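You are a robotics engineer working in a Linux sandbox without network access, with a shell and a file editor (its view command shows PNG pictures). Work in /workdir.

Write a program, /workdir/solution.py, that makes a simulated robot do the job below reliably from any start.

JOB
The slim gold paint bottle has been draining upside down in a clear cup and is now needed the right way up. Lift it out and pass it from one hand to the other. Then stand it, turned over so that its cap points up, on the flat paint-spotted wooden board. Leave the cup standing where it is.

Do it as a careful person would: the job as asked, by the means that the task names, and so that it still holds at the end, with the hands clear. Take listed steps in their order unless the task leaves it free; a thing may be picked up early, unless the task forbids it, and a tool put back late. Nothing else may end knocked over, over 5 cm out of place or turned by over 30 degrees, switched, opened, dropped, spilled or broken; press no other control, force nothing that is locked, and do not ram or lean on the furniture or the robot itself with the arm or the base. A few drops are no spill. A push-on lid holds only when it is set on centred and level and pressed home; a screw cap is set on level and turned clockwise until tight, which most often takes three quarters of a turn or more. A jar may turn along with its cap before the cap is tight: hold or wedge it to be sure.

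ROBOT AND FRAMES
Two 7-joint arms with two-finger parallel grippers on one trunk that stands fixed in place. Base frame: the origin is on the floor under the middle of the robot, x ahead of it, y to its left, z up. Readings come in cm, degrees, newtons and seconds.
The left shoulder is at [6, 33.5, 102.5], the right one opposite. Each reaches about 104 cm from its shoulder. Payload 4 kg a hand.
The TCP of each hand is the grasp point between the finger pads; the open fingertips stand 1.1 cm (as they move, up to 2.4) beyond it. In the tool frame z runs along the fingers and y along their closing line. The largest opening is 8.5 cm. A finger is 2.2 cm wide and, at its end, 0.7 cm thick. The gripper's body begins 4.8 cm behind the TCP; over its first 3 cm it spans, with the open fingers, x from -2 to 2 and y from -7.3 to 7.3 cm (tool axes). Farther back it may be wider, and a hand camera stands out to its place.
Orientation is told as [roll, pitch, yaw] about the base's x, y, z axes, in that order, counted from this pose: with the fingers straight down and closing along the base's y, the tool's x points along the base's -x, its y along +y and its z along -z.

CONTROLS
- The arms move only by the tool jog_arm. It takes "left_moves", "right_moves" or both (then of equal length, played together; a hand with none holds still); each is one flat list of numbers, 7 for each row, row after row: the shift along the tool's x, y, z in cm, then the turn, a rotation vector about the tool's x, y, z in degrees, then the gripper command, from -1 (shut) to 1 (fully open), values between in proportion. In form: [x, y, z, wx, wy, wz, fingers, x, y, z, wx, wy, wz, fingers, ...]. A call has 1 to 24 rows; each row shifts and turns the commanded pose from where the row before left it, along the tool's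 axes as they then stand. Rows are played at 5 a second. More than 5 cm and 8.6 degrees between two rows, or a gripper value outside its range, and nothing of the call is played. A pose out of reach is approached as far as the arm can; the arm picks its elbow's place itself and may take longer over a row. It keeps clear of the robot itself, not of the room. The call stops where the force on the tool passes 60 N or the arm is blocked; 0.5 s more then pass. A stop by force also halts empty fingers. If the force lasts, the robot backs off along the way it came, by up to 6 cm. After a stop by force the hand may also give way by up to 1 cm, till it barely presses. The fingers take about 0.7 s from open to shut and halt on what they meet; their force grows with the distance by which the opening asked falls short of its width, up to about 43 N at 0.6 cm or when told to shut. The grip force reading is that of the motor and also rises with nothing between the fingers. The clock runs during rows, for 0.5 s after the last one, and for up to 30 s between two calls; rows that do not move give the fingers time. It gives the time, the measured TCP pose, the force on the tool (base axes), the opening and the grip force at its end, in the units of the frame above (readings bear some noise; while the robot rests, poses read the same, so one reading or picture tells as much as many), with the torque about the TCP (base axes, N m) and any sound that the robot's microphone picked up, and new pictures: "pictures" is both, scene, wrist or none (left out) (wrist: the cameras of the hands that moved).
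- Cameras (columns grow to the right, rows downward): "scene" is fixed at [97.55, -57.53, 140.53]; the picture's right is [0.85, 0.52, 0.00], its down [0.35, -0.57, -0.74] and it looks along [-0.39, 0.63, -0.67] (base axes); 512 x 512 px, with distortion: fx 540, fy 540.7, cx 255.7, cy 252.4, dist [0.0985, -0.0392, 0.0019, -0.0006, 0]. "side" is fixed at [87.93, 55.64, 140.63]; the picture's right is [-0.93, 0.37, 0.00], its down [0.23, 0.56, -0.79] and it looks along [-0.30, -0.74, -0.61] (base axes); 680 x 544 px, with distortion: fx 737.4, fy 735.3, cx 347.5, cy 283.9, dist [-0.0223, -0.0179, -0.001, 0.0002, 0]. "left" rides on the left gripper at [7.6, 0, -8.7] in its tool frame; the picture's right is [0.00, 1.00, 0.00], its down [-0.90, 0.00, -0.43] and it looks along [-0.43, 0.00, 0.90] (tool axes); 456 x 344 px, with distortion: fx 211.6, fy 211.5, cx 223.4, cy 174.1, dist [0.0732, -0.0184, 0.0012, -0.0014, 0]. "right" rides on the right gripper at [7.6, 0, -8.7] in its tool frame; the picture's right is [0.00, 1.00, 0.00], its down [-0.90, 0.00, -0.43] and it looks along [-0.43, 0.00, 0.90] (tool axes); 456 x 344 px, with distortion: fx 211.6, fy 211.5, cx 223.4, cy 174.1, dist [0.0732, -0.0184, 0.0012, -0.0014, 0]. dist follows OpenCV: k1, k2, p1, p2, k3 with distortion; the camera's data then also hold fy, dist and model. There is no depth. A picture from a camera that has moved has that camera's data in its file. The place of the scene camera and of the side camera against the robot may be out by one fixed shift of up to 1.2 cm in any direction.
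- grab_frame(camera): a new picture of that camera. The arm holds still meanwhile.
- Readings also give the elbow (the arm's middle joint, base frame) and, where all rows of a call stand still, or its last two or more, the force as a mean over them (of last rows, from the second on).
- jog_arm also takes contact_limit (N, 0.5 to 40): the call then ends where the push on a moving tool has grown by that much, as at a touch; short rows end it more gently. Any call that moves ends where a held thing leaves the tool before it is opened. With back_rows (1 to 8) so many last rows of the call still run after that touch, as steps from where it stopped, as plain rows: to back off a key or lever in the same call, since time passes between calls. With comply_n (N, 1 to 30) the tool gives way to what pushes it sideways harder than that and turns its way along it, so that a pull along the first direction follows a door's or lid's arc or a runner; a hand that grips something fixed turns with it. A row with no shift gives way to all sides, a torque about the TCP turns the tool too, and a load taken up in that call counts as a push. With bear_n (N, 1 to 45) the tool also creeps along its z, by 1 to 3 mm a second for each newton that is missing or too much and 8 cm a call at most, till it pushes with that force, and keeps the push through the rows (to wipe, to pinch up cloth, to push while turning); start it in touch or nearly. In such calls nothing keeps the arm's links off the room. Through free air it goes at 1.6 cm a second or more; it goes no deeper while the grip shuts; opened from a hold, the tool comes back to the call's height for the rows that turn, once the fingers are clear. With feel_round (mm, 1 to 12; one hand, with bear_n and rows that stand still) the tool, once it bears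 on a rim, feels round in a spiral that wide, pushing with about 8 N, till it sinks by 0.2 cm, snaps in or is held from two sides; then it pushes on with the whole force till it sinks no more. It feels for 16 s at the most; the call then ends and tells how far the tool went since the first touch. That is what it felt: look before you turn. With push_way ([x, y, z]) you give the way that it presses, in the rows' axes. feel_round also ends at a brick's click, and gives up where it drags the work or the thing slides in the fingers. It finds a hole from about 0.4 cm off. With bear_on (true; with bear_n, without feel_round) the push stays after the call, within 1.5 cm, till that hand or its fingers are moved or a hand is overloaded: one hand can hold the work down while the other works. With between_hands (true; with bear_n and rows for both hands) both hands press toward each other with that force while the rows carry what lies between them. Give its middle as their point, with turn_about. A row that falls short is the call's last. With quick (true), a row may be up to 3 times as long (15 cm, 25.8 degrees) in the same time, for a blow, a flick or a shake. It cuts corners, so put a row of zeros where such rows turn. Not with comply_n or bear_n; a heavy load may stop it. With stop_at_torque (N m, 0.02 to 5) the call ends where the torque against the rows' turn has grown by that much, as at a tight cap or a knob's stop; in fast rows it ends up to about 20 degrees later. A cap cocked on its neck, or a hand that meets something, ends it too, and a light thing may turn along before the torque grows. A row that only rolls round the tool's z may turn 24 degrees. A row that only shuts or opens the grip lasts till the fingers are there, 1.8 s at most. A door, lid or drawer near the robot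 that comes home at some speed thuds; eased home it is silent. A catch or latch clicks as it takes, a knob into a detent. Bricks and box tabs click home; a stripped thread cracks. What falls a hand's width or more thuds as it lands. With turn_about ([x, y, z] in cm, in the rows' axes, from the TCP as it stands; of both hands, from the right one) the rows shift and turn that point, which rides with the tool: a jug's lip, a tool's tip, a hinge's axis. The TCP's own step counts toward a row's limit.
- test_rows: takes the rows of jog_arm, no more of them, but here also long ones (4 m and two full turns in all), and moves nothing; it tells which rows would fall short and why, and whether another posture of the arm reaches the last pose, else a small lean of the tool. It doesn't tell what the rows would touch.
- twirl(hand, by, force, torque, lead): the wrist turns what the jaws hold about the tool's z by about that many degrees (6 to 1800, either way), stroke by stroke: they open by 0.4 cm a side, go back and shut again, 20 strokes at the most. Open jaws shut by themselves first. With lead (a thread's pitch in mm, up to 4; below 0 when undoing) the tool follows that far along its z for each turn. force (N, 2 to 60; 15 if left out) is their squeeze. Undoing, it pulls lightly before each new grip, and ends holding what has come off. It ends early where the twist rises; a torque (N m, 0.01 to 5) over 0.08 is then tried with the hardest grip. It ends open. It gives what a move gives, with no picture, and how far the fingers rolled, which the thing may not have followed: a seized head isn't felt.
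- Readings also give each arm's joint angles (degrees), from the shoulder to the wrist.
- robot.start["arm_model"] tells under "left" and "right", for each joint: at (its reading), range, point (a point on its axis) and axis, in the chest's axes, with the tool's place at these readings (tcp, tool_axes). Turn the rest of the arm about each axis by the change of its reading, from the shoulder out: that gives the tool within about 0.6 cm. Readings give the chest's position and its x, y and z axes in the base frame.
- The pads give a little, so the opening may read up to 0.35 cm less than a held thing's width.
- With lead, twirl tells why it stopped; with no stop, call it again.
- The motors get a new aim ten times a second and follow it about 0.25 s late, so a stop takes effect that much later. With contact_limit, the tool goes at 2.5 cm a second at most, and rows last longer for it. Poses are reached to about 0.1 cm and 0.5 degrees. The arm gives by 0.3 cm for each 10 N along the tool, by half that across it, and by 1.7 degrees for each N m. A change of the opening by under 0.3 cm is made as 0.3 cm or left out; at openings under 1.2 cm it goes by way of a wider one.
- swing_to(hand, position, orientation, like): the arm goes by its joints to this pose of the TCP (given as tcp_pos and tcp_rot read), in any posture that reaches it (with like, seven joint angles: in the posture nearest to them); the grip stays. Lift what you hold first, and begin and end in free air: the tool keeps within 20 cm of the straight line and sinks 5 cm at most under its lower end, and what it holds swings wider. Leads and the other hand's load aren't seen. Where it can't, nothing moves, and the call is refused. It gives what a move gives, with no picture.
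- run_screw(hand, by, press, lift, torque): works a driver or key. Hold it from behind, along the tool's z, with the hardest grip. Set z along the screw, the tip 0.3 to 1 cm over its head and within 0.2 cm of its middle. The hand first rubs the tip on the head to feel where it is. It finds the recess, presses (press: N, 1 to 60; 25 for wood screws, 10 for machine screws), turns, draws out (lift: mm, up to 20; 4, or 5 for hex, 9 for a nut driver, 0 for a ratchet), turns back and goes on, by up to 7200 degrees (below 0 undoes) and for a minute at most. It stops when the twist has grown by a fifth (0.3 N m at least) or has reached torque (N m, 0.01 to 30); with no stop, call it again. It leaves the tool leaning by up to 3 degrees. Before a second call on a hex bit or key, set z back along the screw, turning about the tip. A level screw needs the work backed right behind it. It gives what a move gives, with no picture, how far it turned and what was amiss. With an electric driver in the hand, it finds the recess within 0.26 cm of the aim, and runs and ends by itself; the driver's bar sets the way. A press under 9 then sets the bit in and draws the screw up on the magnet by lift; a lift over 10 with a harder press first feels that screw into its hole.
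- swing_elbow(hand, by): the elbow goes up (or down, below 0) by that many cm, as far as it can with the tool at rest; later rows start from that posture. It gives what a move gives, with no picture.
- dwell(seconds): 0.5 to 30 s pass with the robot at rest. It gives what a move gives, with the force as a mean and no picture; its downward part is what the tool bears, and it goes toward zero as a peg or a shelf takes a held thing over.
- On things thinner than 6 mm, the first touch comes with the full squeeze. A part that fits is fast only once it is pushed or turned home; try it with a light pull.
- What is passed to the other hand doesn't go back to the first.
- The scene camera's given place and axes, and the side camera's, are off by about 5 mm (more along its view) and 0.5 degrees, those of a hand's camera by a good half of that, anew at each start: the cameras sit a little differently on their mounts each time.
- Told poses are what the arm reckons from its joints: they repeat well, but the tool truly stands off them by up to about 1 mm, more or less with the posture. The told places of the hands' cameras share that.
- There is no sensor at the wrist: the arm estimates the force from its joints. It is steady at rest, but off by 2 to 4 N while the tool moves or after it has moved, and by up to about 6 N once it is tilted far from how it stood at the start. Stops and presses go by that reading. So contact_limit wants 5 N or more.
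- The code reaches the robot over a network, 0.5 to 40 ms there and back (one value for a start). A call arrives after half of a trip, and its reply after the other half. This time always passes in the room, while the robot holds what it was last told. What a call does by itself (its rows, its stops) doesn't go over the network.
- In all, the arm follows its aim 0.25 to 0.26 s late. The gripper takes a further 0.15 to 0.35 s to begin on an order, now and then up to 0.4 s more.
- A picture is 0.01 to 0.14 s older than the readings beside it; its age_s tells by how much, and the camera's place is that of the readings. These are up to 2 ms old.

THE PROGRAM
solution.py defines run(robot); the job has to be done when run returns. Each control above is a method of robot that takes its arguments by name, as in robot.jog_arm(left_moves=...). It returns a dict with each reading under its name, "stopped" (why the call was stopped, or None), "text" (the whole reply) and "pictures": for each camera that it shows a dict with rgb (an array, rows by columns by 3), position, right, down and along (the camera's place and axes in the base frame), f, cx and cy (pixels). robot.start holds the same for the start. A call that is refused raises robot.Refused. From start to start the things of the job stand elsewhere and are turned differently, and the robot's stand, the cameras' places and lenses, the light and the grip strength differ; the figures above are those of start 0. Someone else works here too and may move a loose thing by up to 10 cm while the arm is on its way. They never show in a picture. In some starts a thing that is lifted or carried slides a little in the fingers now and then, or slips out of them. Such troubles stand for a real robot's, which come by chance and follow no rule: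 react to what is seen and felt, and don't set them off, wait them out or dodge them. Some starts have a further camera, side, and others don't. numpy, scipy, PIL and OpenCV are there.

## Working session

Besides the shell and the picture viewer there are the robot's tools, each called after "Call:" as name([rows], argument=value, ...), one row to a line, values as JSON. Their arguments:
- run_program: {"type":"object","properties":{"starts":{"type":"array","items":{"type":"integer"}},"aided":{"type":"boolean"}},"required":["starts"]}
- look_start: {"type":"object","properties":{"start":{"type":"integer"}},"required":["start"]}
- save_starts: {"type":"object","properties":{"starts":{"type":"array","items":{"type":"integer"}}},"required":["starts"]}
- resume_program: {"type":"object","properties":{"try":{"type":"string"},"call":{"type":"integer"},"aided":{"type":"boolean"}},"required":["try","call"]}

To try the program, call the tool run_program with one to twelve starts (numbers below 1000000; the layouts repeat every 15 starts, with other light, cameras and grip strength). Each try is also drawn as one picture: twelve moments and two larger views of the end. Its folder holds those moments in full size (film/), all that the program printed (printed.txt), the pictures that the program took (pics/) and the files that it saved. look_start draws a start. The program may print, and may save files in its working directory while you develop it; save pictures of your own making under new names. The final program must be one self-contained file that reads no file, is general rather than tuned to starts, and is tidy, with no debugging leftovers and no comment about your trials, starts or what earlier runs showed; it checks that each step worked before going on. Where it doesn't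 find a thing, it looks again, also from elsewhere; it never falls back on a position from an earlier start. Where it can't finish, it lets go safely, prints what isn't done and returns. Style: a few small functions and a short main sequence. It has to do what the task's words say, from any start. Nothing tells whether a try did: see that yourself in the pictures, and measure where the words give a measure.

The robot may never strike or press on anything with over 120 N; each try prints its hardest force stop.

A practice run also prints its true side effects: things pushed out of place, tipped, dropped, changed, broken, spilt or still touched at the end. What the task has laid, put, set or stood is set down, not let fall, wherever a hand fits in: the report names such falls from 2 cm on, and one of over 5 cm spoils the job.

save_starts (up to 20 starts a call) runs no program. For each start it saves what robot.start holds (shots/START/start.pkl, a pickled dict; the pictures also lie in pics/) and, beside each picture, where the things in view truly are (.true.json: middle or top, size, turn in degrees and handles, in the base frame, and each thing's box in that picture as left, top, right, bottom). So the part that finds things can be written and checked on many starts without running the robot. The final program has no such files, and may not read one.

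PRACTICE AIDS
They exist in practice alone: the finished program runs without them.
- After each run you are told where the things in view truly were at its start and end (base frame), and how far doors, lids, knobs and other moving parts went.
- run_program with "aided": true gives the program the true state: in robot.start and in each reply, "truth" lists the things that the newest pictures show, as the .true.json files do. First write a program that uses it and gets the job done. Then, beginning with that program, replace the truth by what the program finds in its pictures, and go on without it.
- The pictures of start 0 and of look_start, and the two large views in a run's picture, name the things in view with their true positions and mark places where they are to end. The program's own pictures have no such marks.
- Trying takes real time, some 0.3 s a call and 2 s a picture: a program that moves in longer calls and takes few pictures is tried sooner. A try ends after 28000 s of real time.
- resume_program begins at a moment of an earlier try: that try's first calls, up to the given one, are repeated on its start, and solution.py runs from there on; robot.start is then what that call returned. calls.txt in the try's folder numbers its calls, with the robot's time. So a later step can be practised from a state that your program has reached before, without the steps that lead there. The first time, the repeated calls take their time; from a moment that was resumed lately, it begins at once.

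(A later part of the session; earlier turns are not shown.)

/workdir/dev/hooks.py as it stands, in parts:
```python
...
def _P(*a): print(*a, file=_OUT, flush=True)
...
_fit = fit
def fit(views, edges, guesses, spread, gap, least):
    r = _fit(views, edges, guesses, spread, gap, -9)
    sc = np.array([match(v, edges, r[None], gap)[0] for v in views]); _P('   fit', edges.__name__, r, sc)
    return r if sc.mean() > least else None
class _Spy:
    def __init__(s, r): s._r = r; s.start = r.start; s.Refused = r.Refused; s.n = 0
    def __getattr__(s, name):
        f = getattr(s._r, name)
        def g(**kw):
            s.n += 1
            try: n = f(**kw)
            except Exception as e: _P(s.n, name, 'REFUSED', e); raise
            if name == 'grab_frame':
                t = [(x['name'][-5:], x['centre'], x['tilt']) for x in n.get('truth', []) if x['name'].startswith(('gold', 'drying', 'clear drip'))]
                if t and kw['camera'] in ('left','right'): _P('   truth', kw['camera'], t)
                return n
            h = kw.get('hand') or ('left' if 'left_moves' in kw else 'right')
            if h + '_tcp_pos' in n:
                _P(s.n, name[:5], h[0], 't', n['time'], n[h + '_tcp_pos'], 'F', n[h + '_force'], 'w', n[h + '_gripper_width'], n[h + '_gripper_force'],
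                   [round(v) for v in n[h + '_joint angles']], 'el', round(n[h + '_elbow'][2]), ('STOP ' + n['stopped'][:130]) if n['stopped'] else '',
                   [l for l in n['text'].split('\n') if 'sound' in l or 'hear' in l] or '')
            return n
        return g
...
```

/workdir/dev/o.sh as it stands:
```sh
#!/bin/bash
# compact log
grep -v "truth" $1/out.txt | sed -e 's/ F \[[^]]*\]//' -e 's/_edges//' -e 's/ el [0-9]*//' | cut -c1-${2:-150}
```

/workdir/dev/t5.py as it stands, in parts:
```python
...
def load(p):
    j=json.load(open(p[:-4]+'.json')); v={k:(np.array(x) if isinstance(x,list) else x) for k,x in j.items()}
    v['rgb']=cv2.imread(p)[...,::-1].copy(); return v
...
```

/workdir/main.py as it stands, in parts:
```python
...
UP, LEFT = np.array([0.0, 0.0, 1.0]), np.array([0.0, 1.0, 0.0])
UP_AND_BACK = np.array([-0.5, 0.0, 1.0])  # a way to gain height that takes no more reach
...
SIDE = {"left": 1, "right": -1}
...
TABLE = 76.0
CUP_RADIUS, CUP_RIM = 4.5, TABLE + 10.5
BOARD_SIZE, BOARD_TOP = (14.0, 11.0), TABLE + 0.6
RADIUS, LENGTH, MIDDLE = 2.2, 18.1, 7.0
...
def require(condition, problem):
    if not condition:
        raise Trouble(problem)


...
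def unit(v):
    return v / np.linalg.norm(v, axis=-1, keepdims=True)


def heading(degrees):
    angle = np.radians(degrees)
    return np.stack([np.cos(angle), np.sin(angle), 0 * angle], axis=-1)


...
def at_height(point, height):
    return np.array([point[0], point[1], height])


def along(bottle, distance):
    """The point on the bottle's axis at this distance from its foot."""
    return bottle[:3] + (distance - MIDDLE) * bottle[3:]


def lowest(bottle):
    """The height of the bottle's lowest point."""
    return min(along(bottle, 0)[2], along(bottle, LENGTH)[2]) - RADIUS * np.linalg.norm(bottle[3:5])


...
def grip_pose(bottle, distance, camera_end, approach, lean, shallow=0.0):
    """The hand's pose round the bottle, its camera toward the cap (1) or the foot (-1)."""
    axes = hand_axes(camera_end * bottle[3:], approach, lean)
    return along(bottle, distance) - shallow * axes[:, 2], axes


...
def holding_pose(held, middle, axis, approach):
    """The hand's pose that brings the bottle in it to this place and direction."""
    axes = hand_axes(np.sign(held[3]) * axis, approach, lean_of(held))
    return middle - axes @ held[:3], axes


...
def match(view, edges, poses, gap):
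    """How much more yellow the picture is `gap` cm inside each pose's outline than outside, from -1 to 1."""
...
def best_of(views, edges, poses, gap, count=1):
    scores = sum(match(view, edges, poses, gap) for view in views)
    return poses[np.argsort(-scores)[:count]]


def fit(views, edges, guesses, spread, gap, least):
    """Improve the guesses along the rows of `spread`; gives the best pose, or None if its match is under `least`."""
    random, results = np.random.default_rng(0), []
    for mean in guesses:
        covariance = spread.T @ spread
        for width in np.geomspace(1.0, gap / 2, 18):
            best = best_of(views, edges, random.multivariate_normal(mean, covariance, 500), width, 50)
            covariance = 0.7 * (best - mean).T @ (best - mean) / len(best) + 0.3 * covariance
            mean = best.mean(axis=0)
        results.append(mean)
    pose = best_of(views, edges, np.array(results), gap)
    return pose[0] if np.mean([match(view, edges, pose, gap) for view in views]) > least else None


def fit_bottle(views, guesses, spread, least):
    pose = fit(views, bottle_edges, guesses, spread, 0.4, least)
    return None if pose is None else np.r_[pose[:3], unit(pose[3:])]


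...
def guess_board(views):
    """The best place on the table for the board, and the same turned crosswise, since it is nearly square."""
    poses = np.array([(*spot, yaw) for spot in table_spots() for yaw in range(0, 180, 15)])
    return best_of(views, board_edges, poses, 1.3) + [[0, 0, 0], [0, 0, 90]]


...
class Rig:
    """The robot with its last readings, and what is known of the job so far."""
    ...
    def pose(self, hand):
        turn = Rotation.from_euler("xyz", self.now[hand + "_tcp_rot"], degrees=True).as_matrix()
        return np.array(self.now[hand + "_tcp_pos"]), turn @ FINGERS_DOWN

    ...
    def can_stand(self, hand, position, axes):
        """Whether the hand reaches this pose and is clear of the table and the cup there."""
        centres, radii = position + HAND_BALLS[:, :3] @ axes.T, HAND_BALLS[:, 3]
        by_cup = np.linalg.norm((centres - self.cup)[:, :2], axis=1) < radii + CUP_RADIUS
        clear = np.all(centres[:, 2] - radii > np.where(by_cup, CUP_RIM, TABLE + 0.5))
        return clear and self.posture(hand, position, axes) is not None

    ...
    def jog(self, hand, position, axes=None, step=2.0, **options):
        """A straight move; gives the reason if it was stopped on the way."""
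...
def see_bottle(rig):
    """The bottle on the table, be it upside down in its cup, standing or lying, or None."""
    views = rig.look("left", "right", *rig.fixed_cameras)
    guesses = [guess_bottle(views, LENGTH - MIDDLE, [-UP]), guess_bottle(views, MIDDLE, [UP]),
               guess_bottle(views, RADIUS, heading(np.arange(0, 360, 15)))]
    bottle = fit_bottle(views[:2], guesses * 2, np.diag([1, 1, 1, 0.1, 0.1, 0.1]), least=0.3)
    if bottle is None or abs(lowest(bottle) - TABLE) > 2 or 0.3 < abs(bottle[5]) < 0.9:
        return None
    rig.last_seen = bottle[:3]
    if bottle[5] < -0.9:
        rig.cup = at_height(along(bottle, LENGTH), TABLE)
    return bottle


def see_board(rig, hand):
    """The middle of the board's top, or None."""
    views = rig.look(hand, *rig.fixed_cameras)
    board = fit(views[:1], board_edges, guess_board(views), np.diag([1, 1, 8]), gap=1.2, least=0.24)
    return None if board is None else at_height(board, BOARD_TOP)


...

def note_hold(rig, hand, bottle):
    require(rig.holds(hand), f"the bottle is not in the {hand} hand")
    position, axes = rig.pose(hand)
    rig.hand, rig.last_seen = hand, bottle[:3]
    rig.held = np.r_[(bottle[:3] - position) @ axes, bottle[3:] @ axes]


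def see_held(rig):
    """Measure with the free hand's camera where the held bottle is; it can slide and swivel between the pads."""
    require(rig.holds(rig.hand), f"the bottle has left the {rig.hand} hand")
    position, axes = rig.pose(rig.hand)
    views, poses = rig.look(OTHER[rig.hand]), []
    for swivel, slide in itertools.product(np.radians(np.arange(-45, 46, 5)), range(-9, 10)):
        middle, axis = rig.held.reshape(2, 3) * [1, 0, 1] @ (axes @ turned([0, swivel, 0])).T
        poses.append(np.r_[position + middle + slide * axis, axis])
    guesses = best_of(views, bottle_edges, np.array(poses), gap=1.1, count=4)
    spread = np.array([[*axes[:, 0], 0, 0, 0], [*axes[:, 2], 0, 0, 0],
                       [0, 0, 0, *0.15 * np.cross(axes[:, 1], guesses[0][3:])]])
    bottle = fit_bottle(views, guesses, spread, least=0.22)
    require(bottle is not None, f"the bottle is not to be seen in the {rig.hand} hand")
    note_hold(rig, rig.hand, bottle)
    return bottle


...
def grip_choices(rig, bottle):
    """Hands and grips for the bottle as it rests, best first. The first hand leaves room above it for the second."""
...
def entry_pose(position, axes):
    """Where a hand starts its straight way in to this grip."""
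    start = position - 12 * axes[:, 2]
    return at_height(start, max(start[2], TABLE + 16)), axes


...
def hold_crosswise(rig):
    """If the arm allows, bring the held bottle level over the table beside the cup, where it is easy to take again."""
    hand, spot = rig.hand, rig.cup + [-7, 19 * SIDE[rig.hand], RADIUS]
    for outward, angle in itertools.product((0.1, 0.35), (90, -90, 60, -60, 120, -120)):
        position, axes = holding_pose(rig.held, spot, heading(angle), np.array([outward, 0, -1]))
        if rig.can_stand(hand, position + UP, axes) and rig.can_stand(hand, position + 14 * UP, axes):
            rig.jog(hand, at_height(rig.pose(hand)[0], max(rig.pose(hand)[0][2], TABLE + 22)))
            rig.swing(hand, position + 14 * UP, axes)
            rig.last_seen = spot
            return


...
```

```bash
cd /workdir && cat dev/t7.py; dev/o.sh runs/023_start43 150 | sed -n 40,75p; ls shots/0 shots/0/pics 2>/dev/null; python - <<'EOF'
import json,glob
for f in glob.glob('/workdir/shots/0/**/*scene*.true.json', recursive=True):
    d=json.load(open(f)); 
    d = d if isinstance(d,list) else d.get('things',d)
    for t in d: print(t['name'], t.get('centre'), t.get('size'))
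EOF
```

```text
import sys,pickle,time; sys.path.insert(0,'/workdir')
from main import *
class R: start=pickle.load(open('shots/0/start.pkl','rb'))
rig=Rig(R)
def held(dist,end,lean,sh=0):
    b=np.array([0,0,0,0,0,1.]); p,a=grip_pose(b,dist,end,heading(0),lean,sh); return np.r_[(b[:3]-p)@a,b[3:]@a]
for cx,cy in ((75,5),(75,15),(80,10),(85,10),(85,15)):
    rig.cup=np.array([cx,cy,76.]); out=''
    for h in SIDE:
        for end in (-1,1):
            q=rig.posture(h,rig.passing_place()+25*UP,hand_axes(end*UP,inward(h,50),5)); out+=' %s%+d %s'%(h[0],end,None if q is None else q.round().astype(int).tolist())
    print(cx,cy,out)
    for h in SIDE:
        spot=rig.cup+[-7,19*SIDE[h],RADIUS]; row=''
        for hd in ((3.8,-1,14),(3.5,-1,-20,1),(3.5,-1,-35,1),(9.5,1,18),(10.5,1,-20,1),(10.5,1,-35,1),(12.5,1,30)):
            rig.held=held(*hd); r='-'
            for o,a in itertools.product((0.1,0.35),(90,-90,60,-60,120,-120)):
                p,ax=holding_pose(rig.held,spot,heading(a),np.array([o,0,-1]))
                if rig.can_stand(h,p+UP,ax) and rig.can_stand(h,p+14*UP,ax): r='%.1f/%d'%(o,a); break
            nxt=''
            if r!='-':
                rig.hand=h; rig.passed=hd[1]>0; b=np.r_[spot,heading(a)]
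                for hh,g in grip_choices(rig,b):
                    ps=grip_pose(b,*g)
                    if rig.can_stand(hh,*ps) and rig.can_stand(hh,*entry_pose(*ps)): nxt='>%s%d'%(hh[0],g[3]); break
            row+=' %-14s'%(r+nxt)
        print('    ',h[0],row)
62 jog_a r t 111.6 [82.59, -18.43, 97.84] w 7.68 0.0 [2, 68, -41, 12, 27, 86, 34]  
63 jog_a r t 112.5 [82.53, -18.37, 98.99] w 7.68 0.1 [4, 69, -41, 5, 27, 90, 35]  
64 swing r t 116.8 [96.07, -52.81, 101.96] w 7.68 0.2 [-27, 62, -40, 50, 71, 21, -7]  
65 swing r t 120.9 [67.01, -37.59, 98.99] w 7.68 0.1 [-57, 55, -41, 94, 117, -48, -48]  
66 swing l t 124.1 [67.01, 2.43, 98.98] w 7.68 0.0 [-18, 50, -44, 110, 40, -33, 9]  
   fit bottle [ 84.79 -16.51  77.92  -0.83  -0.85  -0.02] [0.56 0.5 ]
71 swing r t 132.6 [92.61, -40.6, 98.9] w 7.68 0.1 [-30, 59, -43, 67, 81, 8, -15]  
72 swing r t 136.0 [82.65, -15.98, 91.99] w 7.68 0.0 [-1, 63, -43, 39, 38, 64, 22]  
   fit bottle [ 84.61 -16.93  77.89  -0.84  -0.86  -0.  ] [0.5  0.68]
77 jog_a r t 142.8 [84.91, -15.32, 83.49] w 7.68 0.0 [2, 72, -40, 34, 39, 60, 24]  
   fit bottle [ 84.61 -17.    78.    -0.95  -0.97   0.01] [0.38 0.67]
82 jog_a r t 147.8 [86.65, -14.62, 78.88] w 7.68 0.0 [5, 79, -40, 24, 38, 62, 27]  
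83 jog_a r t 150.0 [86.7, -14.67, 78.99] w 4.35 26.4 [5, 78, -39, 24, 38, 62, 27]  
84 jog_a r t 151.9 [86.56, -14.67, 91.62] w 4.35 26.5 [11, 76, -40, 2, 35, 81, 35]  
   fit bottle [ 84.72 -16.77  90.49  -0.7   -0.71  -0.03] [0.48]
86 jog_a r t 153.1 [86.39, -14.76, 93.05] w 4.29 25.0 [11, 75, -39, 1, 35, 82, 35]  
   fit bottle [ 84.6  -16.8   92.01  -0.69  -0.7   -0.04] [0.5]
88 swing l t 154.8 [60.1, 6.34, 99.03] w 7.68 0.0 [-25, 46, -44, 123, 41, -40, 11]  
89 swing_to REFUSED it found no way there; nothing moved
90 jog_a l t 156.0 [60.13, 6.37, 99.0] w 7.68 0.0 [-25, 46, -44, 123, 41, -40, 11]  
91 jog_a r t 157.0 [86.38, -14.73, 93.07] w 4.29 25.1 [11, 75, -39, 1, 35, 82, 35]  
92 swing r t 161.9 [76.78, -14.82, 96.13] w 4.22 23.8 [12, 65, -39, 19, 43, 92, -45]  
93 swing r t 166.3 [72.71, -16.43, 93.14] w 4.19 23.6 [15, 66, -40, 25, 55, 98, -120]  
94 jog_a r t 171.6 [72.71, -16.44, 83.51] w 4.19 23.2 [12, 70, -41, 37, 56, 87, -128]  
95 jog_a r t 175.0 [72.74, -16.45, 78.95] w 4.19 23.5 [12, 73, -39, 39, 56, 83, -130] STOP stopped in row 14 (right hand): the force on the tool chang
96 jog_a r t 176.7 [72.74, -16.45, 78.95] w 7.65 0.1 [12, 73, -39, 39, 56, 83, -130]  
97 jog_a r t 178.3 [71.54, -12.75, 90.36] w 7.65 0.1 [18, 67, -38, 27, 52, 96, -124]  
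98 jog_a r t 180.1 [71.36, -12.85, 98.88] w 7.65 0.0 [25, 70, -41, 1, 61, 111, -110]  
99 swing r t 184.8 [91.09, -43.05, 101.95] w 7.65 0.1 [-21, 54, -41, 61, 78, 32, -68]  
100 swing r t 189.5 [56.07, -33.59, 99.05] w 7.65 0.1 [-67, 48, -44, 117, 107, -46, -31]  
101 swing l t 190.7 [56.11, 6.39, 99.02] w 7.68 0.0 [-25, 44, -45, 131, 35, -46, 16]  
   fit bottle [ 72.24 -13.32  77.99   0.     1.11  -0.01] [0.57 0.49]
106 swing r t 197.8 [79.89, -46.76, 98.55] w 7.65 0.1 [-42, 48, -49, 81, 58, 23, -63]  
107 swing r t 201.6 [72.21, -20.05, 91.97] w 7.65 0.0 [-6, 61, -41, 39, 21, 83, -107]  
   fit bottle [ 72.37 -13.21  78.12   0.     1.36  -0.01] [0.54 0.54]
112 jog_a r t 208.5 [72.35, -18.22, 83.86] w 7.65 0.0 [-6, 66, -40, 45, 23, 73, -108]  
shots/0:
pics
start.pkl

shots/0/pics:
000_left.json
000_left.png
000_left.true.json
000_right.json
000_right.png
000_right.true.json
000_scene.json
000_scene.png
000_scene.true.json
000_side.json
000_side.png
000_side.true.json
gold paint bottle [84.2, 13.8, 86.4] [4.4, 4.4, 15.5]
drying board [82.5, -16.5, 76.3] [14.0, 11.0, 0.6]
clear drip cup [85.0, 15.0, 81.0] [7.5, 7.3, 10.0]
gold paint bottle cap [84.9, 14.8, 78.1] [2.6, 2.5, 3.5]
```

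View /workdir/start0/pics/000_side.png

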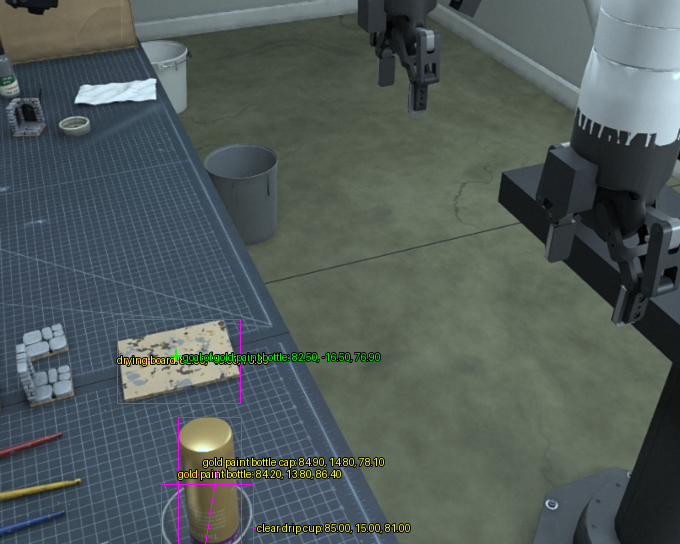

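```bash
cd /workdir && cat > dev/t8.py <<'EOF'
import sys,pickle,time; sys.path.insert(0,'/workdir')
from main import *
from multiprocessing import Pool
class R: start=pickle.load(open('shots/0/start.pkl','rb'))
def held(dist,end,lean,sh=0):
    b=np.array([0,0,0,0,0,1.]); p,a=grip_pose(b,dist,end,heading(0),lean,sh); return np.r_[(b[:3]-p)@a,b[3:]@a]
def job(args):
    cx,cy,h,dx=args
    rig=Rig(R); rig.cup=np.array([cx,cy,76.])
    spot=rig.cup+[dx,19*SIDE[h],RADIUS]; row=''
    for hd in ((3.5,-1,-20,1),(3.5,-1,-35,1),(9.5,1,18),(10.5,1,-20,1),(10.5,1,-35,1)):
        rig.held=held(*hd); r='-'
        for a,o in itertools.product((90,-90,120,-120),(0.1,0.35)):
            p,ax=holding_pose(rig.held,spot,heading(a),np.array([o,0,-1]))
            if rig.can_stand(h,p+UP,ax) and rig.can_stand(h,p+14*UP,ax): r='%.1f/%d'%(o,a); break
        nxt=''
        if r!='-':
            rig.hand=h; rig.passed=hd[1]>0; b=np.r_[spot,heading(a)]
            for hh,g in grip_choices(rig,b):
                ps=grip_pose(b,*g)
                if rig.can_stand(hh,*ps) and rig.can_stand(hh,*entry_pose(*ps)): nxt='>%s%d'%(hh[0],g[3]); break
        row+=' %-14s'%(r+nxt)
    return '%d %d %s %d %s'%(cx,cy,h[0],dx,row)
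with Pool(4) as p:
    for l in p.map(job,[(cx,cy,h,dx) for cx,cy in ((85,10),(85,15),(80,5)) for h in SIDE for dx in (-7,-10)]): print(l)
EOF
OMP_NUM_THREADS=1 python dev/t8.py
```

```text
85 10 l -7  0.1/90>l15     0.1/90>l15     0.1/90>l15     0.1/90>l15     0.3/90>l15    
85 10 l -10  0.1/90>l15     0.1/90>l15     0.1/90>l15     0.1/90>l15     0.1/90>l15    
85 10 r -7  0.3/90>r15     0.1/-90>r15    0.1/-90>r15    0.3/90>r15     0.1/90>r15    
85 10 r -10  0.3/90>r15     0.1/-90>r15    0.3/90>r15     0.1/90>r15     0.1/90>r15    
85 15 l -7  0.1/90>l15     0.1/90>l15     0.1/90>l15     0.1/90>l15     0.1/90>l15    
85 15 l -10  0.1/90>l15     0.1/90>l15     0.1/90>l15     0.1/90>l15     0.1/90>l15    
85 15 r -7  0.3/-90>l15    0.1/-90>l15    0.3/-90>r15    0.3/90>r3      0.1/90>r3     
85 15 r -10  0.3/90>r15     0.1/-90>l15    0.1/-90>r15    0.1/90>r3      0.1/90>r3     
80 5 l -7  0.1/90>l15     0.1/90>l15     0.1/90>l15     0.1/90>l15     0.1/90>l15    
80 5 l -10  0.1/90>l15     0.1/90>l15     0.1/90>l15     0.1/90>l15     0.1/90>l15    
80 5 r -7  0.1/90>r15     0.3/90>r15     0.3/90>r15     0.1/90>r15     0.1/90>r15    
80 5 r -10  0.1/90>r15     0.1/90>r15     0.1/90>r15     0.1/90>r15     0.1/90>r15    
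```

```bash
cd /workdir && python - <<'EOF'
s = open('main.py').read()
old = "    for outward, angle in itertools.product((0.1, 0.35), (90, -90, 60, -60, 120, -120)):\n"
assert old in s
s = s.replace(old, "    for angle, outward in itertools.product((90, -90, 120, -120), (0.1, 0.35)):\n")
open('main.py', 'w').write(s)
EOF
cat main.py dev/hooks.py dev/faults.py > solution.py
cat > dev/plan.json <<'EOF'
{"36": [["toss","right",2,0,-6,0]],
 "41": [["toss","right",1,0,0,8]],
 "44": [["toss","right",1,0,6,0]],
 "45": [["toss","right",2,0,-6,0]]}
EOF
python -m pyflakes main.py 2>&1 | head; awk 'length > 120' main.py
```

```text
python3.13: No module named pyflakes
```

Call:
run_program(starts=[36,41,44,45], aided=true)

```text
start 36: the program ran to its end; ended at 332 s after 205 calls; force stops 0; side effects: none; picture: runs/024_start36/film.png
truly, at the start (base frame, cm): gold paint bottle middle [84.2, 8.9, 86.4], turned -54.0 degrees; drying board middle [75.1, -7.5, 76.3], turned 111.0 degrees
truly, at the end (base frame, cm): gold paint bottle middle [76.6, -6.1, 84.3], turned 179.0 degrees; drying board middle [76.7, -6.4, 76.3], turned 105.0 degrees; gold paint bottle cap middle [76.6, -6.1, 92.7], turned 179.0 degrees; clear drip cup middle [85.0, 10.0, 81.0], turned -90.0 degrees; single doorway tile middle [98.0, -22.5, 78.9], turned -90.0 degrees; grey floor tile middle [98.0, -31.0, 76.4], turned -85.0 degrees; yellow stippling brush middle [105.2, -7.4, 76.4], turned -6.0 degrees; primed floor tile middle [106.5, -23.0, 76.4], turned -89.0 degrees
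Trouble: the bottle has left the right hand
Trouble: the bottle cannot be stood on the board with this grip
Trouble: the bottle has left the right hand
Trouble: the bottle cannot be stood on the board with this grip
Done: the bottle has changed hands and stands cap up on the board.

start 41: the program ran to its end; ended at 183 s after 116 calls; force stops 0; side effects: none; picture: runs/024_start41/film.png
truly, at the start (base frame, cm): gold paint bottle middle [79.2, 8.9, 86.4], turned -54.0 degrees; drying board middle [72.9, -2.7, 76.3], turned 95.0 degrees; clear drip cup middle [80.0, 10.0, 81.0], turned -90.0 degrees; gold paint bottle cap middle [79.9, 9.8, 78.1], turned -54.0 degrees
truly, at the end (base frame, cm): gold paint bottle middle [73.1, -3.2, 84.3], turned -5.0 degrees; drying board middle [72.9, -2.7, 76.3], turned 95.0 degrees; gold paint bottle cap middle [73.1, -3.2, 92.7], turned -5.0 degrees; clear drip cup middle [80.0, 10.0, 81.0], turned -90.0 degrees; single doorway tile middle [93.0, -22.5, 78.9], turned -90.0 degrees; grey floor tile middle [93.0, -31.0, 76.4], turned -85.0 degrees; yellow stippling brush middle [100.2, -7.4, 76.4], turned -6.0 degrees; rough plaster cast middle [96.0, 10.0, 76.6], turned -90.0 degrees; red basecoat brush middle [101.5, -13.2, 76.4], turned 5.0 degrees; primed floor tile middle [101.5, -23.0, 76.4], turned -89.0 degrees
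Trouble: the bottle has left the right hand
Trouble: it found no way there; nothing moved
Done: the bottle has changed hands and stands cap up on the board.

start 44: the program ran to its end; ended at 212 s after 130 calls; force stops 0; side effects: gold paint was dropped, not set down; picture: runs/024_start44/film.png
truly, at the start (base frame, cm): gold paint bottle middle [79.2, 8.8, 86.4], turned -54.0 degrees; drying board middle [78.3, -14.5, 76.3], turned 129.0 degrees
truly, at the end (base frame, cm): gold paint bottle middle [78.0, -14.2, 84.3], turned 125.0 degrees; drying board middle [78.3, -14.5, 76.3], turned 129.0 degrees; gold paint bottle cap middle [78.0, -14.2, 92.7], turned 125.0 degrees; clear drip cup middle [80.0, 10.1, 81.0], turned -90.0 degrees; single doorway tile middle [93.0, -22.5, 78.9], turned -90.0 degrees; grey floor tile middle [93.0, -31.0, 76.4], turned -85.0 degrees; primed floor tile middle [101.5, -23.0, 76.4], turned -89.0 degrees; bare floor tile middle [101.5, -31.0, 76.3], turned -93.0 degrees; red basecoat brush middle [101.5, -13.2, 76.4], turned 5.0 degrees; yellow stippling brush middle [100.2, -7.4, 76.4], turned -6.0 degrees; rough plaster cast middle [96.0, 10.0, 76.6], turned -90.0 degrees; blue mop brush middle [102.2, -2.8, 76.4], turned 1.0 degrees
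Trouble: the bottle has left the right hand
Trouble: the bottle has left the right hand
Done: the bottle has changed hands and stands cap up on the board.

start 45: the program ran to its end; ended at 392 s after 240 calls; force stops 0; side effects: none; picture: runs/024_start45/film.png
truly, at the start (base frame, cm): gold paint bottle middle [84.2, 13.8, 86.4], turned -54.0 degrees; drying board middle [82.5, -16.5, 76.3], turned -4.0 degrees
truly, at the end (base frame, cm): gold paint bottle middle [77.3, -3.4, 78.2], turned -1.0 degrees; drying board middle [82.7, -17.0, 76.3], turned -3.0 degrees; gold paint bottle cap middle [77.4, 5.0, 78.1], turned -1.0 degrees; clear drip cup middle [85.0, 15.0, 81.0], turned -90.0 degrees; rough plaster cast middle [101.0, 15.0, 76.6], turned -90.0 degrees; single doorway tile middle [98.0, -17.5, 78.9], turned -90.0 degrees; yellow stippling brush middle [105.2, -2.4, 76.4], turned -6.0 degrees; stirring rod middle [106.5, 7.5, 76.3], turned 0.0 degrees; blue mop brush middle [107.2, 2.2, 76.4], turned 1.0 degrees; red basecoat brush middle [106.5, -8.2, 76.4], turned 5.0 degrees; grey floor tile middle [98.0, -26.0, 76.4], turned -85.0 degrees
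Trouble: the bottle has left the right hand
Trouble: the bottle cannot be stood on the board with this grip
Trouble: the bottle has moved
Trouble: the bottle has moved
Trouble: the bottle has moved
Trouble: the bottle does not rise above the cup's rim
Trouble: the bottle has moved
Trouble: the bottle has moved
Not done: the bottle is not standing on the board.
```

```bash
cd /workdir && dev/o.sh runs/024_start45 150 | sed -n 36,125p
```

```text
### DROP right
55 jog_a l t 103.9 [65.52, 4.43, 98.99] w 7.67 0.0 [-22, 50, -45, 113, 42, -34, 8]  
56 jog_a r t 105.8 [82.36, -16.37, 88.77] w 7.67 0.0 [-13, 62, -47, 61, 37, 37, 9]  
57 jog_a r t 107.5 [76.64, -20.29, 98.59] w 7.67 0.0 [-22, 49, -52, 70, 32, 42, 10]  
58 jog_a r t 108.2 [76.65, -20.23, 99.01] w 7.67 0.0 [-22, 49, -52, 70, 31, 43, 10]  
59 swing r t 111.2 [83.2, -38.32, 101.97] w 7.67 0.1 [-42, 52, -51, 85, 70, 1, -13]  
60 swing r t 114.2 [65.4, -35.53, 99.01] w 7.67 0.1 [-58, 53, -42, 99, 113, -46, -44]  
61 swing l t 115.1 [65.4, 4.34, 98.99] w 7.67 0.0 [-22, 49, -45, 113, 42, -34, 8]  
   fit bottle [ 85.53 -14.46  78.71   0.98   0.63   0.01] [0.46 0.36]
66 swing r t 123.4 [90.85, -33.19, 98.55] w 7.67 0.1 [-25, 56, -42, 71, 82, 10, -21]  
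67 swing r t 127.0 [82.65, -11.8, 92.03] w 7.67 0.1 [8, 64, -45, 40, 58, 67, -4]  
   fit bottle [ 85.6  -14.69  78.61   1.22   0.75  -0.04] [0.45 0.51]
72 jog_a r t 133.6 [86.05, -12.46, 83.93] w 7.67 0.1 [11, 74, -42, 28, 58, 66, 1]  
   fit bottle [ 85.44 -14.72  78.88   0.84   0.52  -0.02] [0.3  0.49]
77 jog_a r t 138.3 [87.93, -12.76, 79.67] w 7.67 0.0 [14, 81, -41, 18, 57, 65, 6]  
78 jog_a r t 140.2 [87.96, -12.77, 79.73] w 4.37 40.7 [14, 81, -41, 18, 57, 65, 6]  
79 jog_a r t 142.1 [87.8, -12.86, 89.8] w 4.37 41.2 [18, 78, -41, 1, 54, 78, 16]  
   fit bottle [ 85.52 -14.74  88.59   0.86   0.54   0.01] [0.48]
81 jog_a r t 143.6 [87.59, -12.93, 91.39] w 4.37 41.5 [17, 76, -41, 5, 54, 77, 14]  
   fit bottle [ 85.34 -14.81  90.14   0.84   0.53   0.02] [0.49]
83 jog_a r t 144.8 [87.39, -12.99, 93.0] w 4.37 41.4 [18, 76, -41, 1, 53, 79, 16]  
   fit bottle [ 85.13 -14.88  91.73   0.85   0.53   0.03] [0.5]
85 swing l t 149.4 [65.27, 34.86, 98.96] w 7.67 0.1 [-58, 53, -42, 100, 112, -46, -43]  
   fit board [ 82.22 -15.7   -4.29] [0.39]
89 jog_a l t 151.2 [65.27, 34.82, 98.98] w 7.67 0.0 [-58, 53, -42, 100, 112, -46, -43]  
90 jog_a r t 152.4 [87.41, -12.99, 93.03] w 4.37 41.4 [18, 76, -41, 1, 53, 79, 16]  
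91 swing r t 155.4 [77.51, -1.2, 93.42] w 4.37 41.1 [6, 62, -46, 43, 35, 60, 59]  
92 jog_a r t 160.7 [77.47, -1.25, 83.96] w 4.37 41.3 [5, 66, -43, 51, 37, 48, 56]  
93 jog_a r t 164.3 [77.56, -1.27, 79.19] w 4.31 41.1 [5, 70, -41, 53, 38, 43, 56] STOP stopped in row 15 (right hand): the force on the tool changed b
94 jog_a r t 165.8 [77.46, -1.34, 79.18] w 7.73 0.1 [5, 70, -41, 53, 38, 43, 56]  
95 jog_a r t 167.3 [73.67, -5.13, 89.97] w 7.73 0.1 [-1, 56, -44, 63, 34, 48, 56]  
96 jog_a r t 168.7 [73.73, -5.04, 98.93] w 7.73 0.0 [0, 52, -46, 54, 31, 60, 59]  
97 swing r t 171.9 [77.62, -23.85, 101.99] w 7.73 0.0 [-31, 44, -54, 88, 55, 17, 22]  
98 swing r t 175.4 [61.26, -24.14, 98.99] w 7.73 0.0 [-51, 48, -44, 117, 87, -39, -20]  
99 swing l t 178.6 [61.24, 15.83, 99.02] w 7.67 0.2 [-40, 47, -45, 121, 65, -37, -4]  
   fit bottle [77.44 -3.81 77.99  0.01  0.99  0.01] [0.5  0.47]
104 swing r t 186.4 [81.17, -18.67, 98.5] w 7.73 0.0 [-19, 50, -51, 79, 67, 25, 14]  
105 swing r t 189.8 [73.45, 0.35, 92.0] w 7.73 0.1 [20, 65, -47, 34, 56, 79, 43]  
   fit bottle [77.72 -4.3  77.9   0.05  1.09 -0.08] [0.44 0.62]
110 jog_a r t 196.2 [76.06, -0.1, 83.34] w 7.73 0.1 [25, 75, -42, 24, 58, 78, 45]  
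   fit bottle [79.11  0.28 76.21 -0.53  0.56  0.86] [0.49 0.5 ]
115 jog_a l t 199.6 [61.24, 15.86, 99.04] w 7.67 0.2 [-40, 47, -45, 121, 65, -37, -4]  
116 jog_a r t 200.7 [76.06, -0.09, 83.35] w 7.73 0.1 [24, 75, -42, 25, 58, 78, 45]  
117 jog_a r t 202.1 [72.43, 1.52, 94.64] w 7.73 0.1 [28, 66, -41, 22, 55, 88, 46]  
118 jog_a r t 203.0 [72.43, 1.5, 99.0] w 7.73 0.0 [34, 69, -40, 2, 56, 98, 56]  
119 swing r t 207.0 [88.59, -21.93, 102.01] w 7.73 0.0 [-12, 53, -46, 63, 68, 33, 20]  
120 swing r t 211.4 [61.06, -24.33, 99.01] w 7.73 0.0 [-52, 48, -45, 117, 88, -39, -21]  
121 swing l t 212.3 [61.13, 15.67, 99.02] w 7.67 0.0 [-40, 46, -45, 121, 64, -38, -4]  
   fit bottle [77.45 -3.79 78.    0.01  1.12  0.01] [0.5  0.47]
126 swing r t 220.3 [81.34, -19.08, 98.45] w 7.73 0.1 [-20, 51, -52, 79, 68, 26, 14]  
127 swing r t 223.7 [73.46, 0.26, 92.01] w 7.73 0.0 [20, 64, -47, 35, 56, 79, 43]  
   fit bottle [77.67 -4.26 77.97  0.05  1.18 -0.08] [0.45 0.62]
132 jog_a r t 230.1 [75.97, -0.04, 83.37] w 7.73 0.1 [25, 75, -41, 24, 57, 78, 44]  
   fit bottle [79.29  0.07 75.88 -0.57  0.6   0.93] [0.5  0.49]
137 jog_a l t 233.7 [61.13, 15.69, 99.01] w 7.67 0.0 [-40, 47, -45, 121, 64, -38, -4]  
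138 jog_a r t 234.8 [75.97, -0.04, 83.39] w 7.73 0.1 [25, 75, -41, 25, 57, 78, 44]  
139 jog_a r t 236.3 [72.35, 1.48, 94.72] w 7.73 0.1 [28, 66, -41, 22, 54, 89, 46]  
140 jog_a r t 237.4 [72.33, 1.58, 99.01] w 7.73 0.0 [34, 70, -39, 1, 55, 99, 57]  
141 swing r t 241.4 [88.68, -22.29, 102.06] w 7.73 0.1 [-12, 53, -46, 63, 69, 34, 20]  
142 swing r t 245.8 [61.06, -24.28, 98.98] w 7.73 0.0 [-52, 48, -45, 117, 88, -39, -20]  
143 swing l t 246.6 [60.98, 15.7, 99.04] w 7.67 0.1 [-40, 46, -45, 121, 64, -38, -4]  
   fit bottle [77.42 -3.8  78.04  0.    1.14  0.02] [0.5  0.47]
148 swing r t 254.5 [81.06, -19.09, 98.52] w 7.73 0.0 [-20, 50, -52, 80, 68, 25, 14]  
149 swing r t 257.9 [73.42, 0.21, 91.95] w 7.73 0.1 [20, 64, -47, 35, 55, 79, 43]  
   fit bottle [77.69 -4.28 77.97  0.05  1.26 -0.09] [0.44 0.62]
154 jog_a r t 264.3 [75.95, -0.02, 83.45] w 7.73 0.1 [24, 74, -41, 25, 57, 78, 45]  
   fit bottle [78.2   1.28 77.68 -0.51  0.53  0.82] [0.49 0.48]
159 jog_a l t 267.9 [61.01, 15.71, 99.02] w 7.67 0.0 [-40, 46, -45, 121, 64, -38, -4]  
160 jog_a r t 269.0 [75.95, -0.01, 83.48] w 7.73 0.0 [24, 74, -41, 25, 57, 78, 45]  
161 jog_a r t 270.3 [72.37, 1.59, 94.75] w 7.73 0.0 [28, 66, -41, 22, 54, 88, 47]  
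162 jog_a r t 271.4 [72.37, 1.54, 99.05] w 7.73 0.0 [33, 68, -39, 5, 54, 97, 56]  
163 swing r t 275.5 [87.7, -21.87, 101.99] w 7.73 0.1 [-13, 52, -47, 65, 69, 34, 19]  
164 swing r t 279.8 [61.07, -24.28, 99.0] w 7.73 0.0 [-52, 48, -45, 117, 87, -39, -20]  
165 swing l t 280.7 [61.03, 15.72, 99.01] w 7.67 0.1 [-40, 46, -45, 121, 64, -38, -4]  
   fit bottle [77.4  -3.79 78.04  0.01  1.13  0.02] [0.5  0.47]
170 swing r t 288.9 [80.89, -19.06, 98.52] w 7.73 0.1 [-20, 50, -52, 80, 67, 25, 14]  
171 swing r t 292.2 [73.4, 0.22, 91.94] w 7.73 0.0 [20, 64, -46, 36, 55, 78, 43]  
   fit bottle [77.7  -4.28 77.92  0.05  1.12 -0.08] [0.44 0.62]
176 jog_a r t 298.9 [75.98, 0.04, 83.37] w 7.73 0.0 [25, 75, -41, 23, 57, 79, 46]  
   fit bottle [77.5  -4.18 79.21  0.05  1.09 -0.16] [0.16 0.61]
181 jog_a r t 303.4 [77.4, -0.56, 79.56] w 7.73 0.1 [30, 84, -38, 7, 58, 83, 52]  
182 jog_a r t 305.1 [77.4, -0.56, 79.64] w 4.28 41.2 [30, 84, -38, 7, 58, 83, 52]  
183 jog_a r t 306.2 [77.25, -0.68, 83.87] w 4.28 41.7 [32, 82, -37, 2, 57, 87, 56]  
   fit bottle [77.78 -4.49 82.24  0.04  1.   -0.11] [0.26]
185 jog_a r t 307.4 [77.09, -0.76, 86.57] w 4.28 41.6 [32, 80, -37, 2, 56, 89, 57]  
   fit bottle [77.72 -4.37 84.66  0.01  0.99 -0.02] [0.32]
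187 jog_a r t 308.7 [76.91, -0.87, 88.33] w 4.28 41.7 [32, 79, -37, 1, 56, 90, 57]  
   fit bottle [77.55 -4.47 86.42  0.01  1.   -0.02] [0.32]
189 jog_a l t 310.1 [61.04, 15.73, 99.01] w 7.67 0.0 [-40, 47, -45, 121, 64, -38, -4]  
190 jog_a r t 312.0 [76.81, -0.94, 90.32] w 4.28 40.9 [31, 76, -37, 4, 56, 90, 57]  
```

View /workdir/runs/024_start45/film.png

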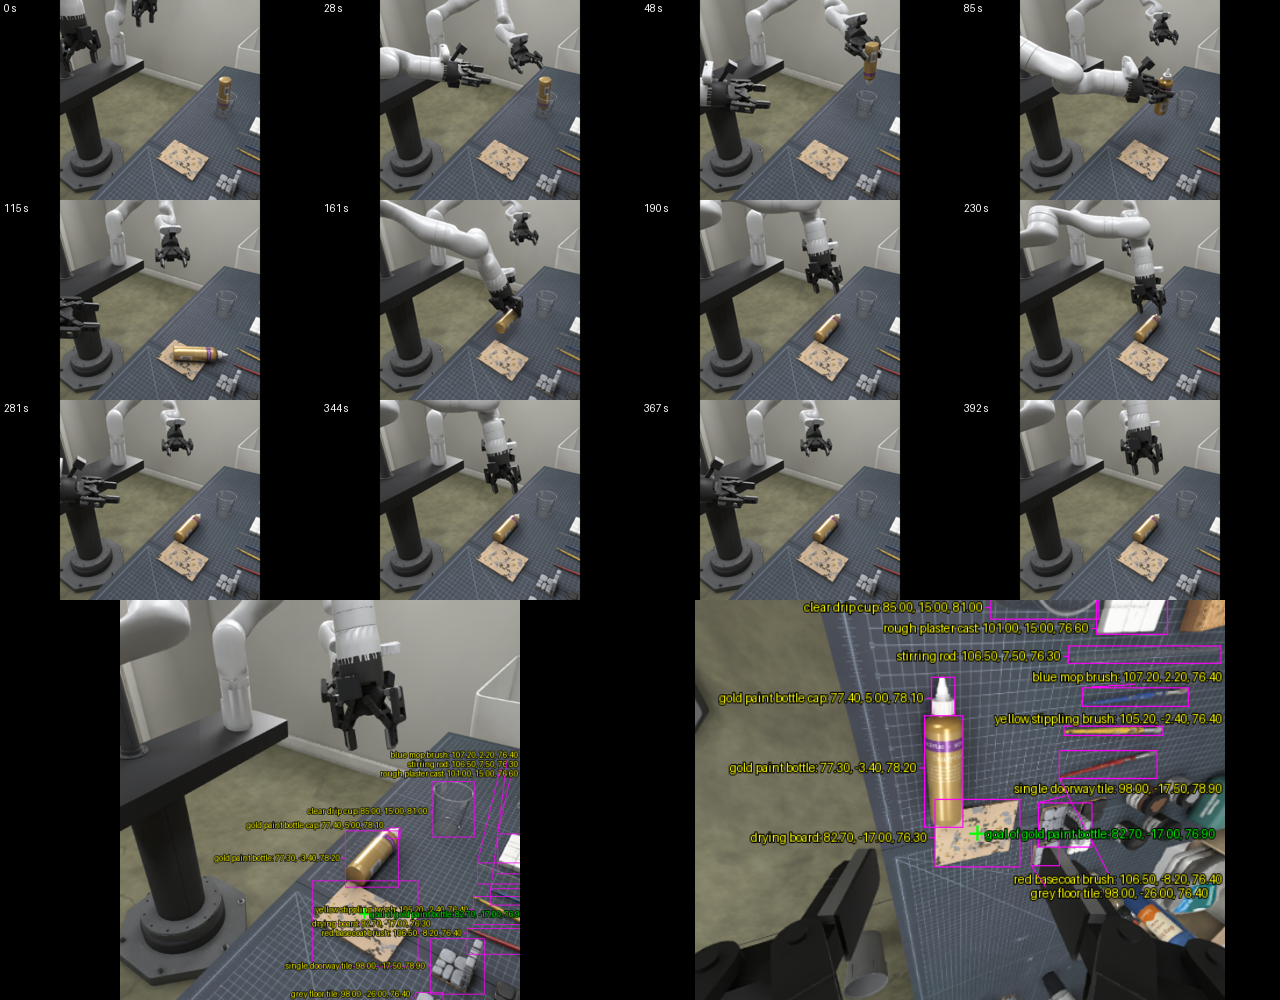

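```bash
cd /workdir && python - <<'EOF'
s = open('main.py').read()
def rep(old, new):
    global s
    assert s.count(old) == 1, old
    s = s.replace(old, new)
rep('''    """Improve the guesses along the rows of `spread`; gives the best pose, or None if its match is under `least`."""
''', '''    """Improve each guess along the rows of `spread`; gives those that then match better than `least`, best first."""
''')
rep('''    pose = best_of(views, edges, np.array(results), gap)
    return pose[0] if np.mean([match(view, edges, pose, gap) for view in views]) > least else None
''', '''    scores = np.mean([match(view, edges, np.array(results), gap) for view in views], axis=0)
    return [results[k] for k in np.argsort(-scores) if scores[k] > least]
''')
rep('''    pose = fit(views, bottle_edges, guesses, spread, 0.4, least)
    return None if pose is None else np.r_[pose[:3], unit(pose[3:])]
''', '''    return [np.r_[pose[:3], unit(pose[3:])] for pose in fit(views, bottle_edges, guesses, spread, 0.4, least)]
''')
rep('''    bottle = fit_bottle(views[:2], guesses * 2, np.diag([1, 1, 1, 0.1, 0.1, 0.1]), least=0.3)
    if bottle is None or abs(lowest(bottle) - TABLE) > 2 or 0.3 < abs(bottle[5]) < 0.9:
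        return None
    rig.last_seen = bottle[:3]
    if bottle[5] < -0.9:
        rig.cup = at_height(along(bottle, LENGTH), TABLE)
    return bottle
''', '''    for bottle in fit_bottle(views[:2], guesses * 2, np.diag([1, 1, 1, 0.1, 0.1, 0.1]), least=0.3):
        if abs(lowest(bottle) - TABLE) < 2 and not 0.3 < abs(bottle[5]) < 0.9:
            rig.last_seen = bottle[:3]
            if bottle[5] < -0.9:
                rig.cup = at_height(along(bottle, LENGTH), TABLE)
            return bottle
    return None
''')
rep('''    board = fit(views[:1], board_edges, guess_board(views), np.diag([1, 1, 8]), gap=1.2, least=0.24)
    return None if board is None else at_height(board, BOARD_TOP)
''', '''    boards = fit(views[:1], board_edges, guess_board(views), np.diag([1, 1, 8]), gap=1.2, least=0.24)
    return at_height(boards[0], BOARD_TOP) if boards else None
''')
rep('''    bottle = fit_bottle(views, guesses, spread, least=0.22)
    require(bottle is not None, f"the bottle is not to be seen in the {rig.hand} hand")
    note_hold(rig, rig.hand, bottle)
    return bottle
''', '''    bottles = fit_bottle(views, guesses, spread, least=0.22)
    require(bottles, f"the bottle is not to be seen in the {rig.hand} hand")
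    note_hold(rig, rig.hand, bottles[0])
    return bottles[0]
''')
rep('''    note_hold(rig, hand, bottle)
    for _ in range(3):
        rig.jog(hand, rig.pose(hand)[0] + (CUP_RIM + 3 - lowest(bottle)) * UP)
''', '''    note_hold(rig, hand, bottle)
    way = UP if abs(bottle[5]) > 0.7 else UP_AND_BACK
    for _ in range(3):
        rig.jog(hand, rig.pose(hand)[0] + (CUP_RIM + 3 - lowest(bottle)) * way)
''')
open('main.py', 'w').write(s)

h = open('dev/hooks.py').read()
old = h[h.index("    r = _fit("):h.index("class _Spy")]
new = '''    rs = _fit(views, edges, guesses, spread, gap, -9)
    scs = [np.array([match(v, edges, r[None], gap)[0] for v in views]) for r in rs]
    _P('   fit', edges.__name__, rs[0], scs[0], 'others', np.array([s.mean() for s in scs[1:]]))
    return [r for r, s in zip(rs, scs) if s.mean() > least]
'''
open('dev/hooks.py', 'w').write(h.replace(old, new))
EOF
awk 'length > 120' main.py; cat main.py dev/hooks.py dev/faults.py > solution.py
cat > dev/plan.json <<'EOF'
{"36": [["toss","right",2,0,-6,0]],
 "41": [["toss","right",1,0,0,8]],
 "43": [["drop","left",3]],
 "45": [["toss","right",2,0,-6,0]],
 "51": [["drop","left",3]],
 "52": [["drop","right",1]],
 "53": [["drop","left",4]]}
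EOF
```

```text
(no output)
```

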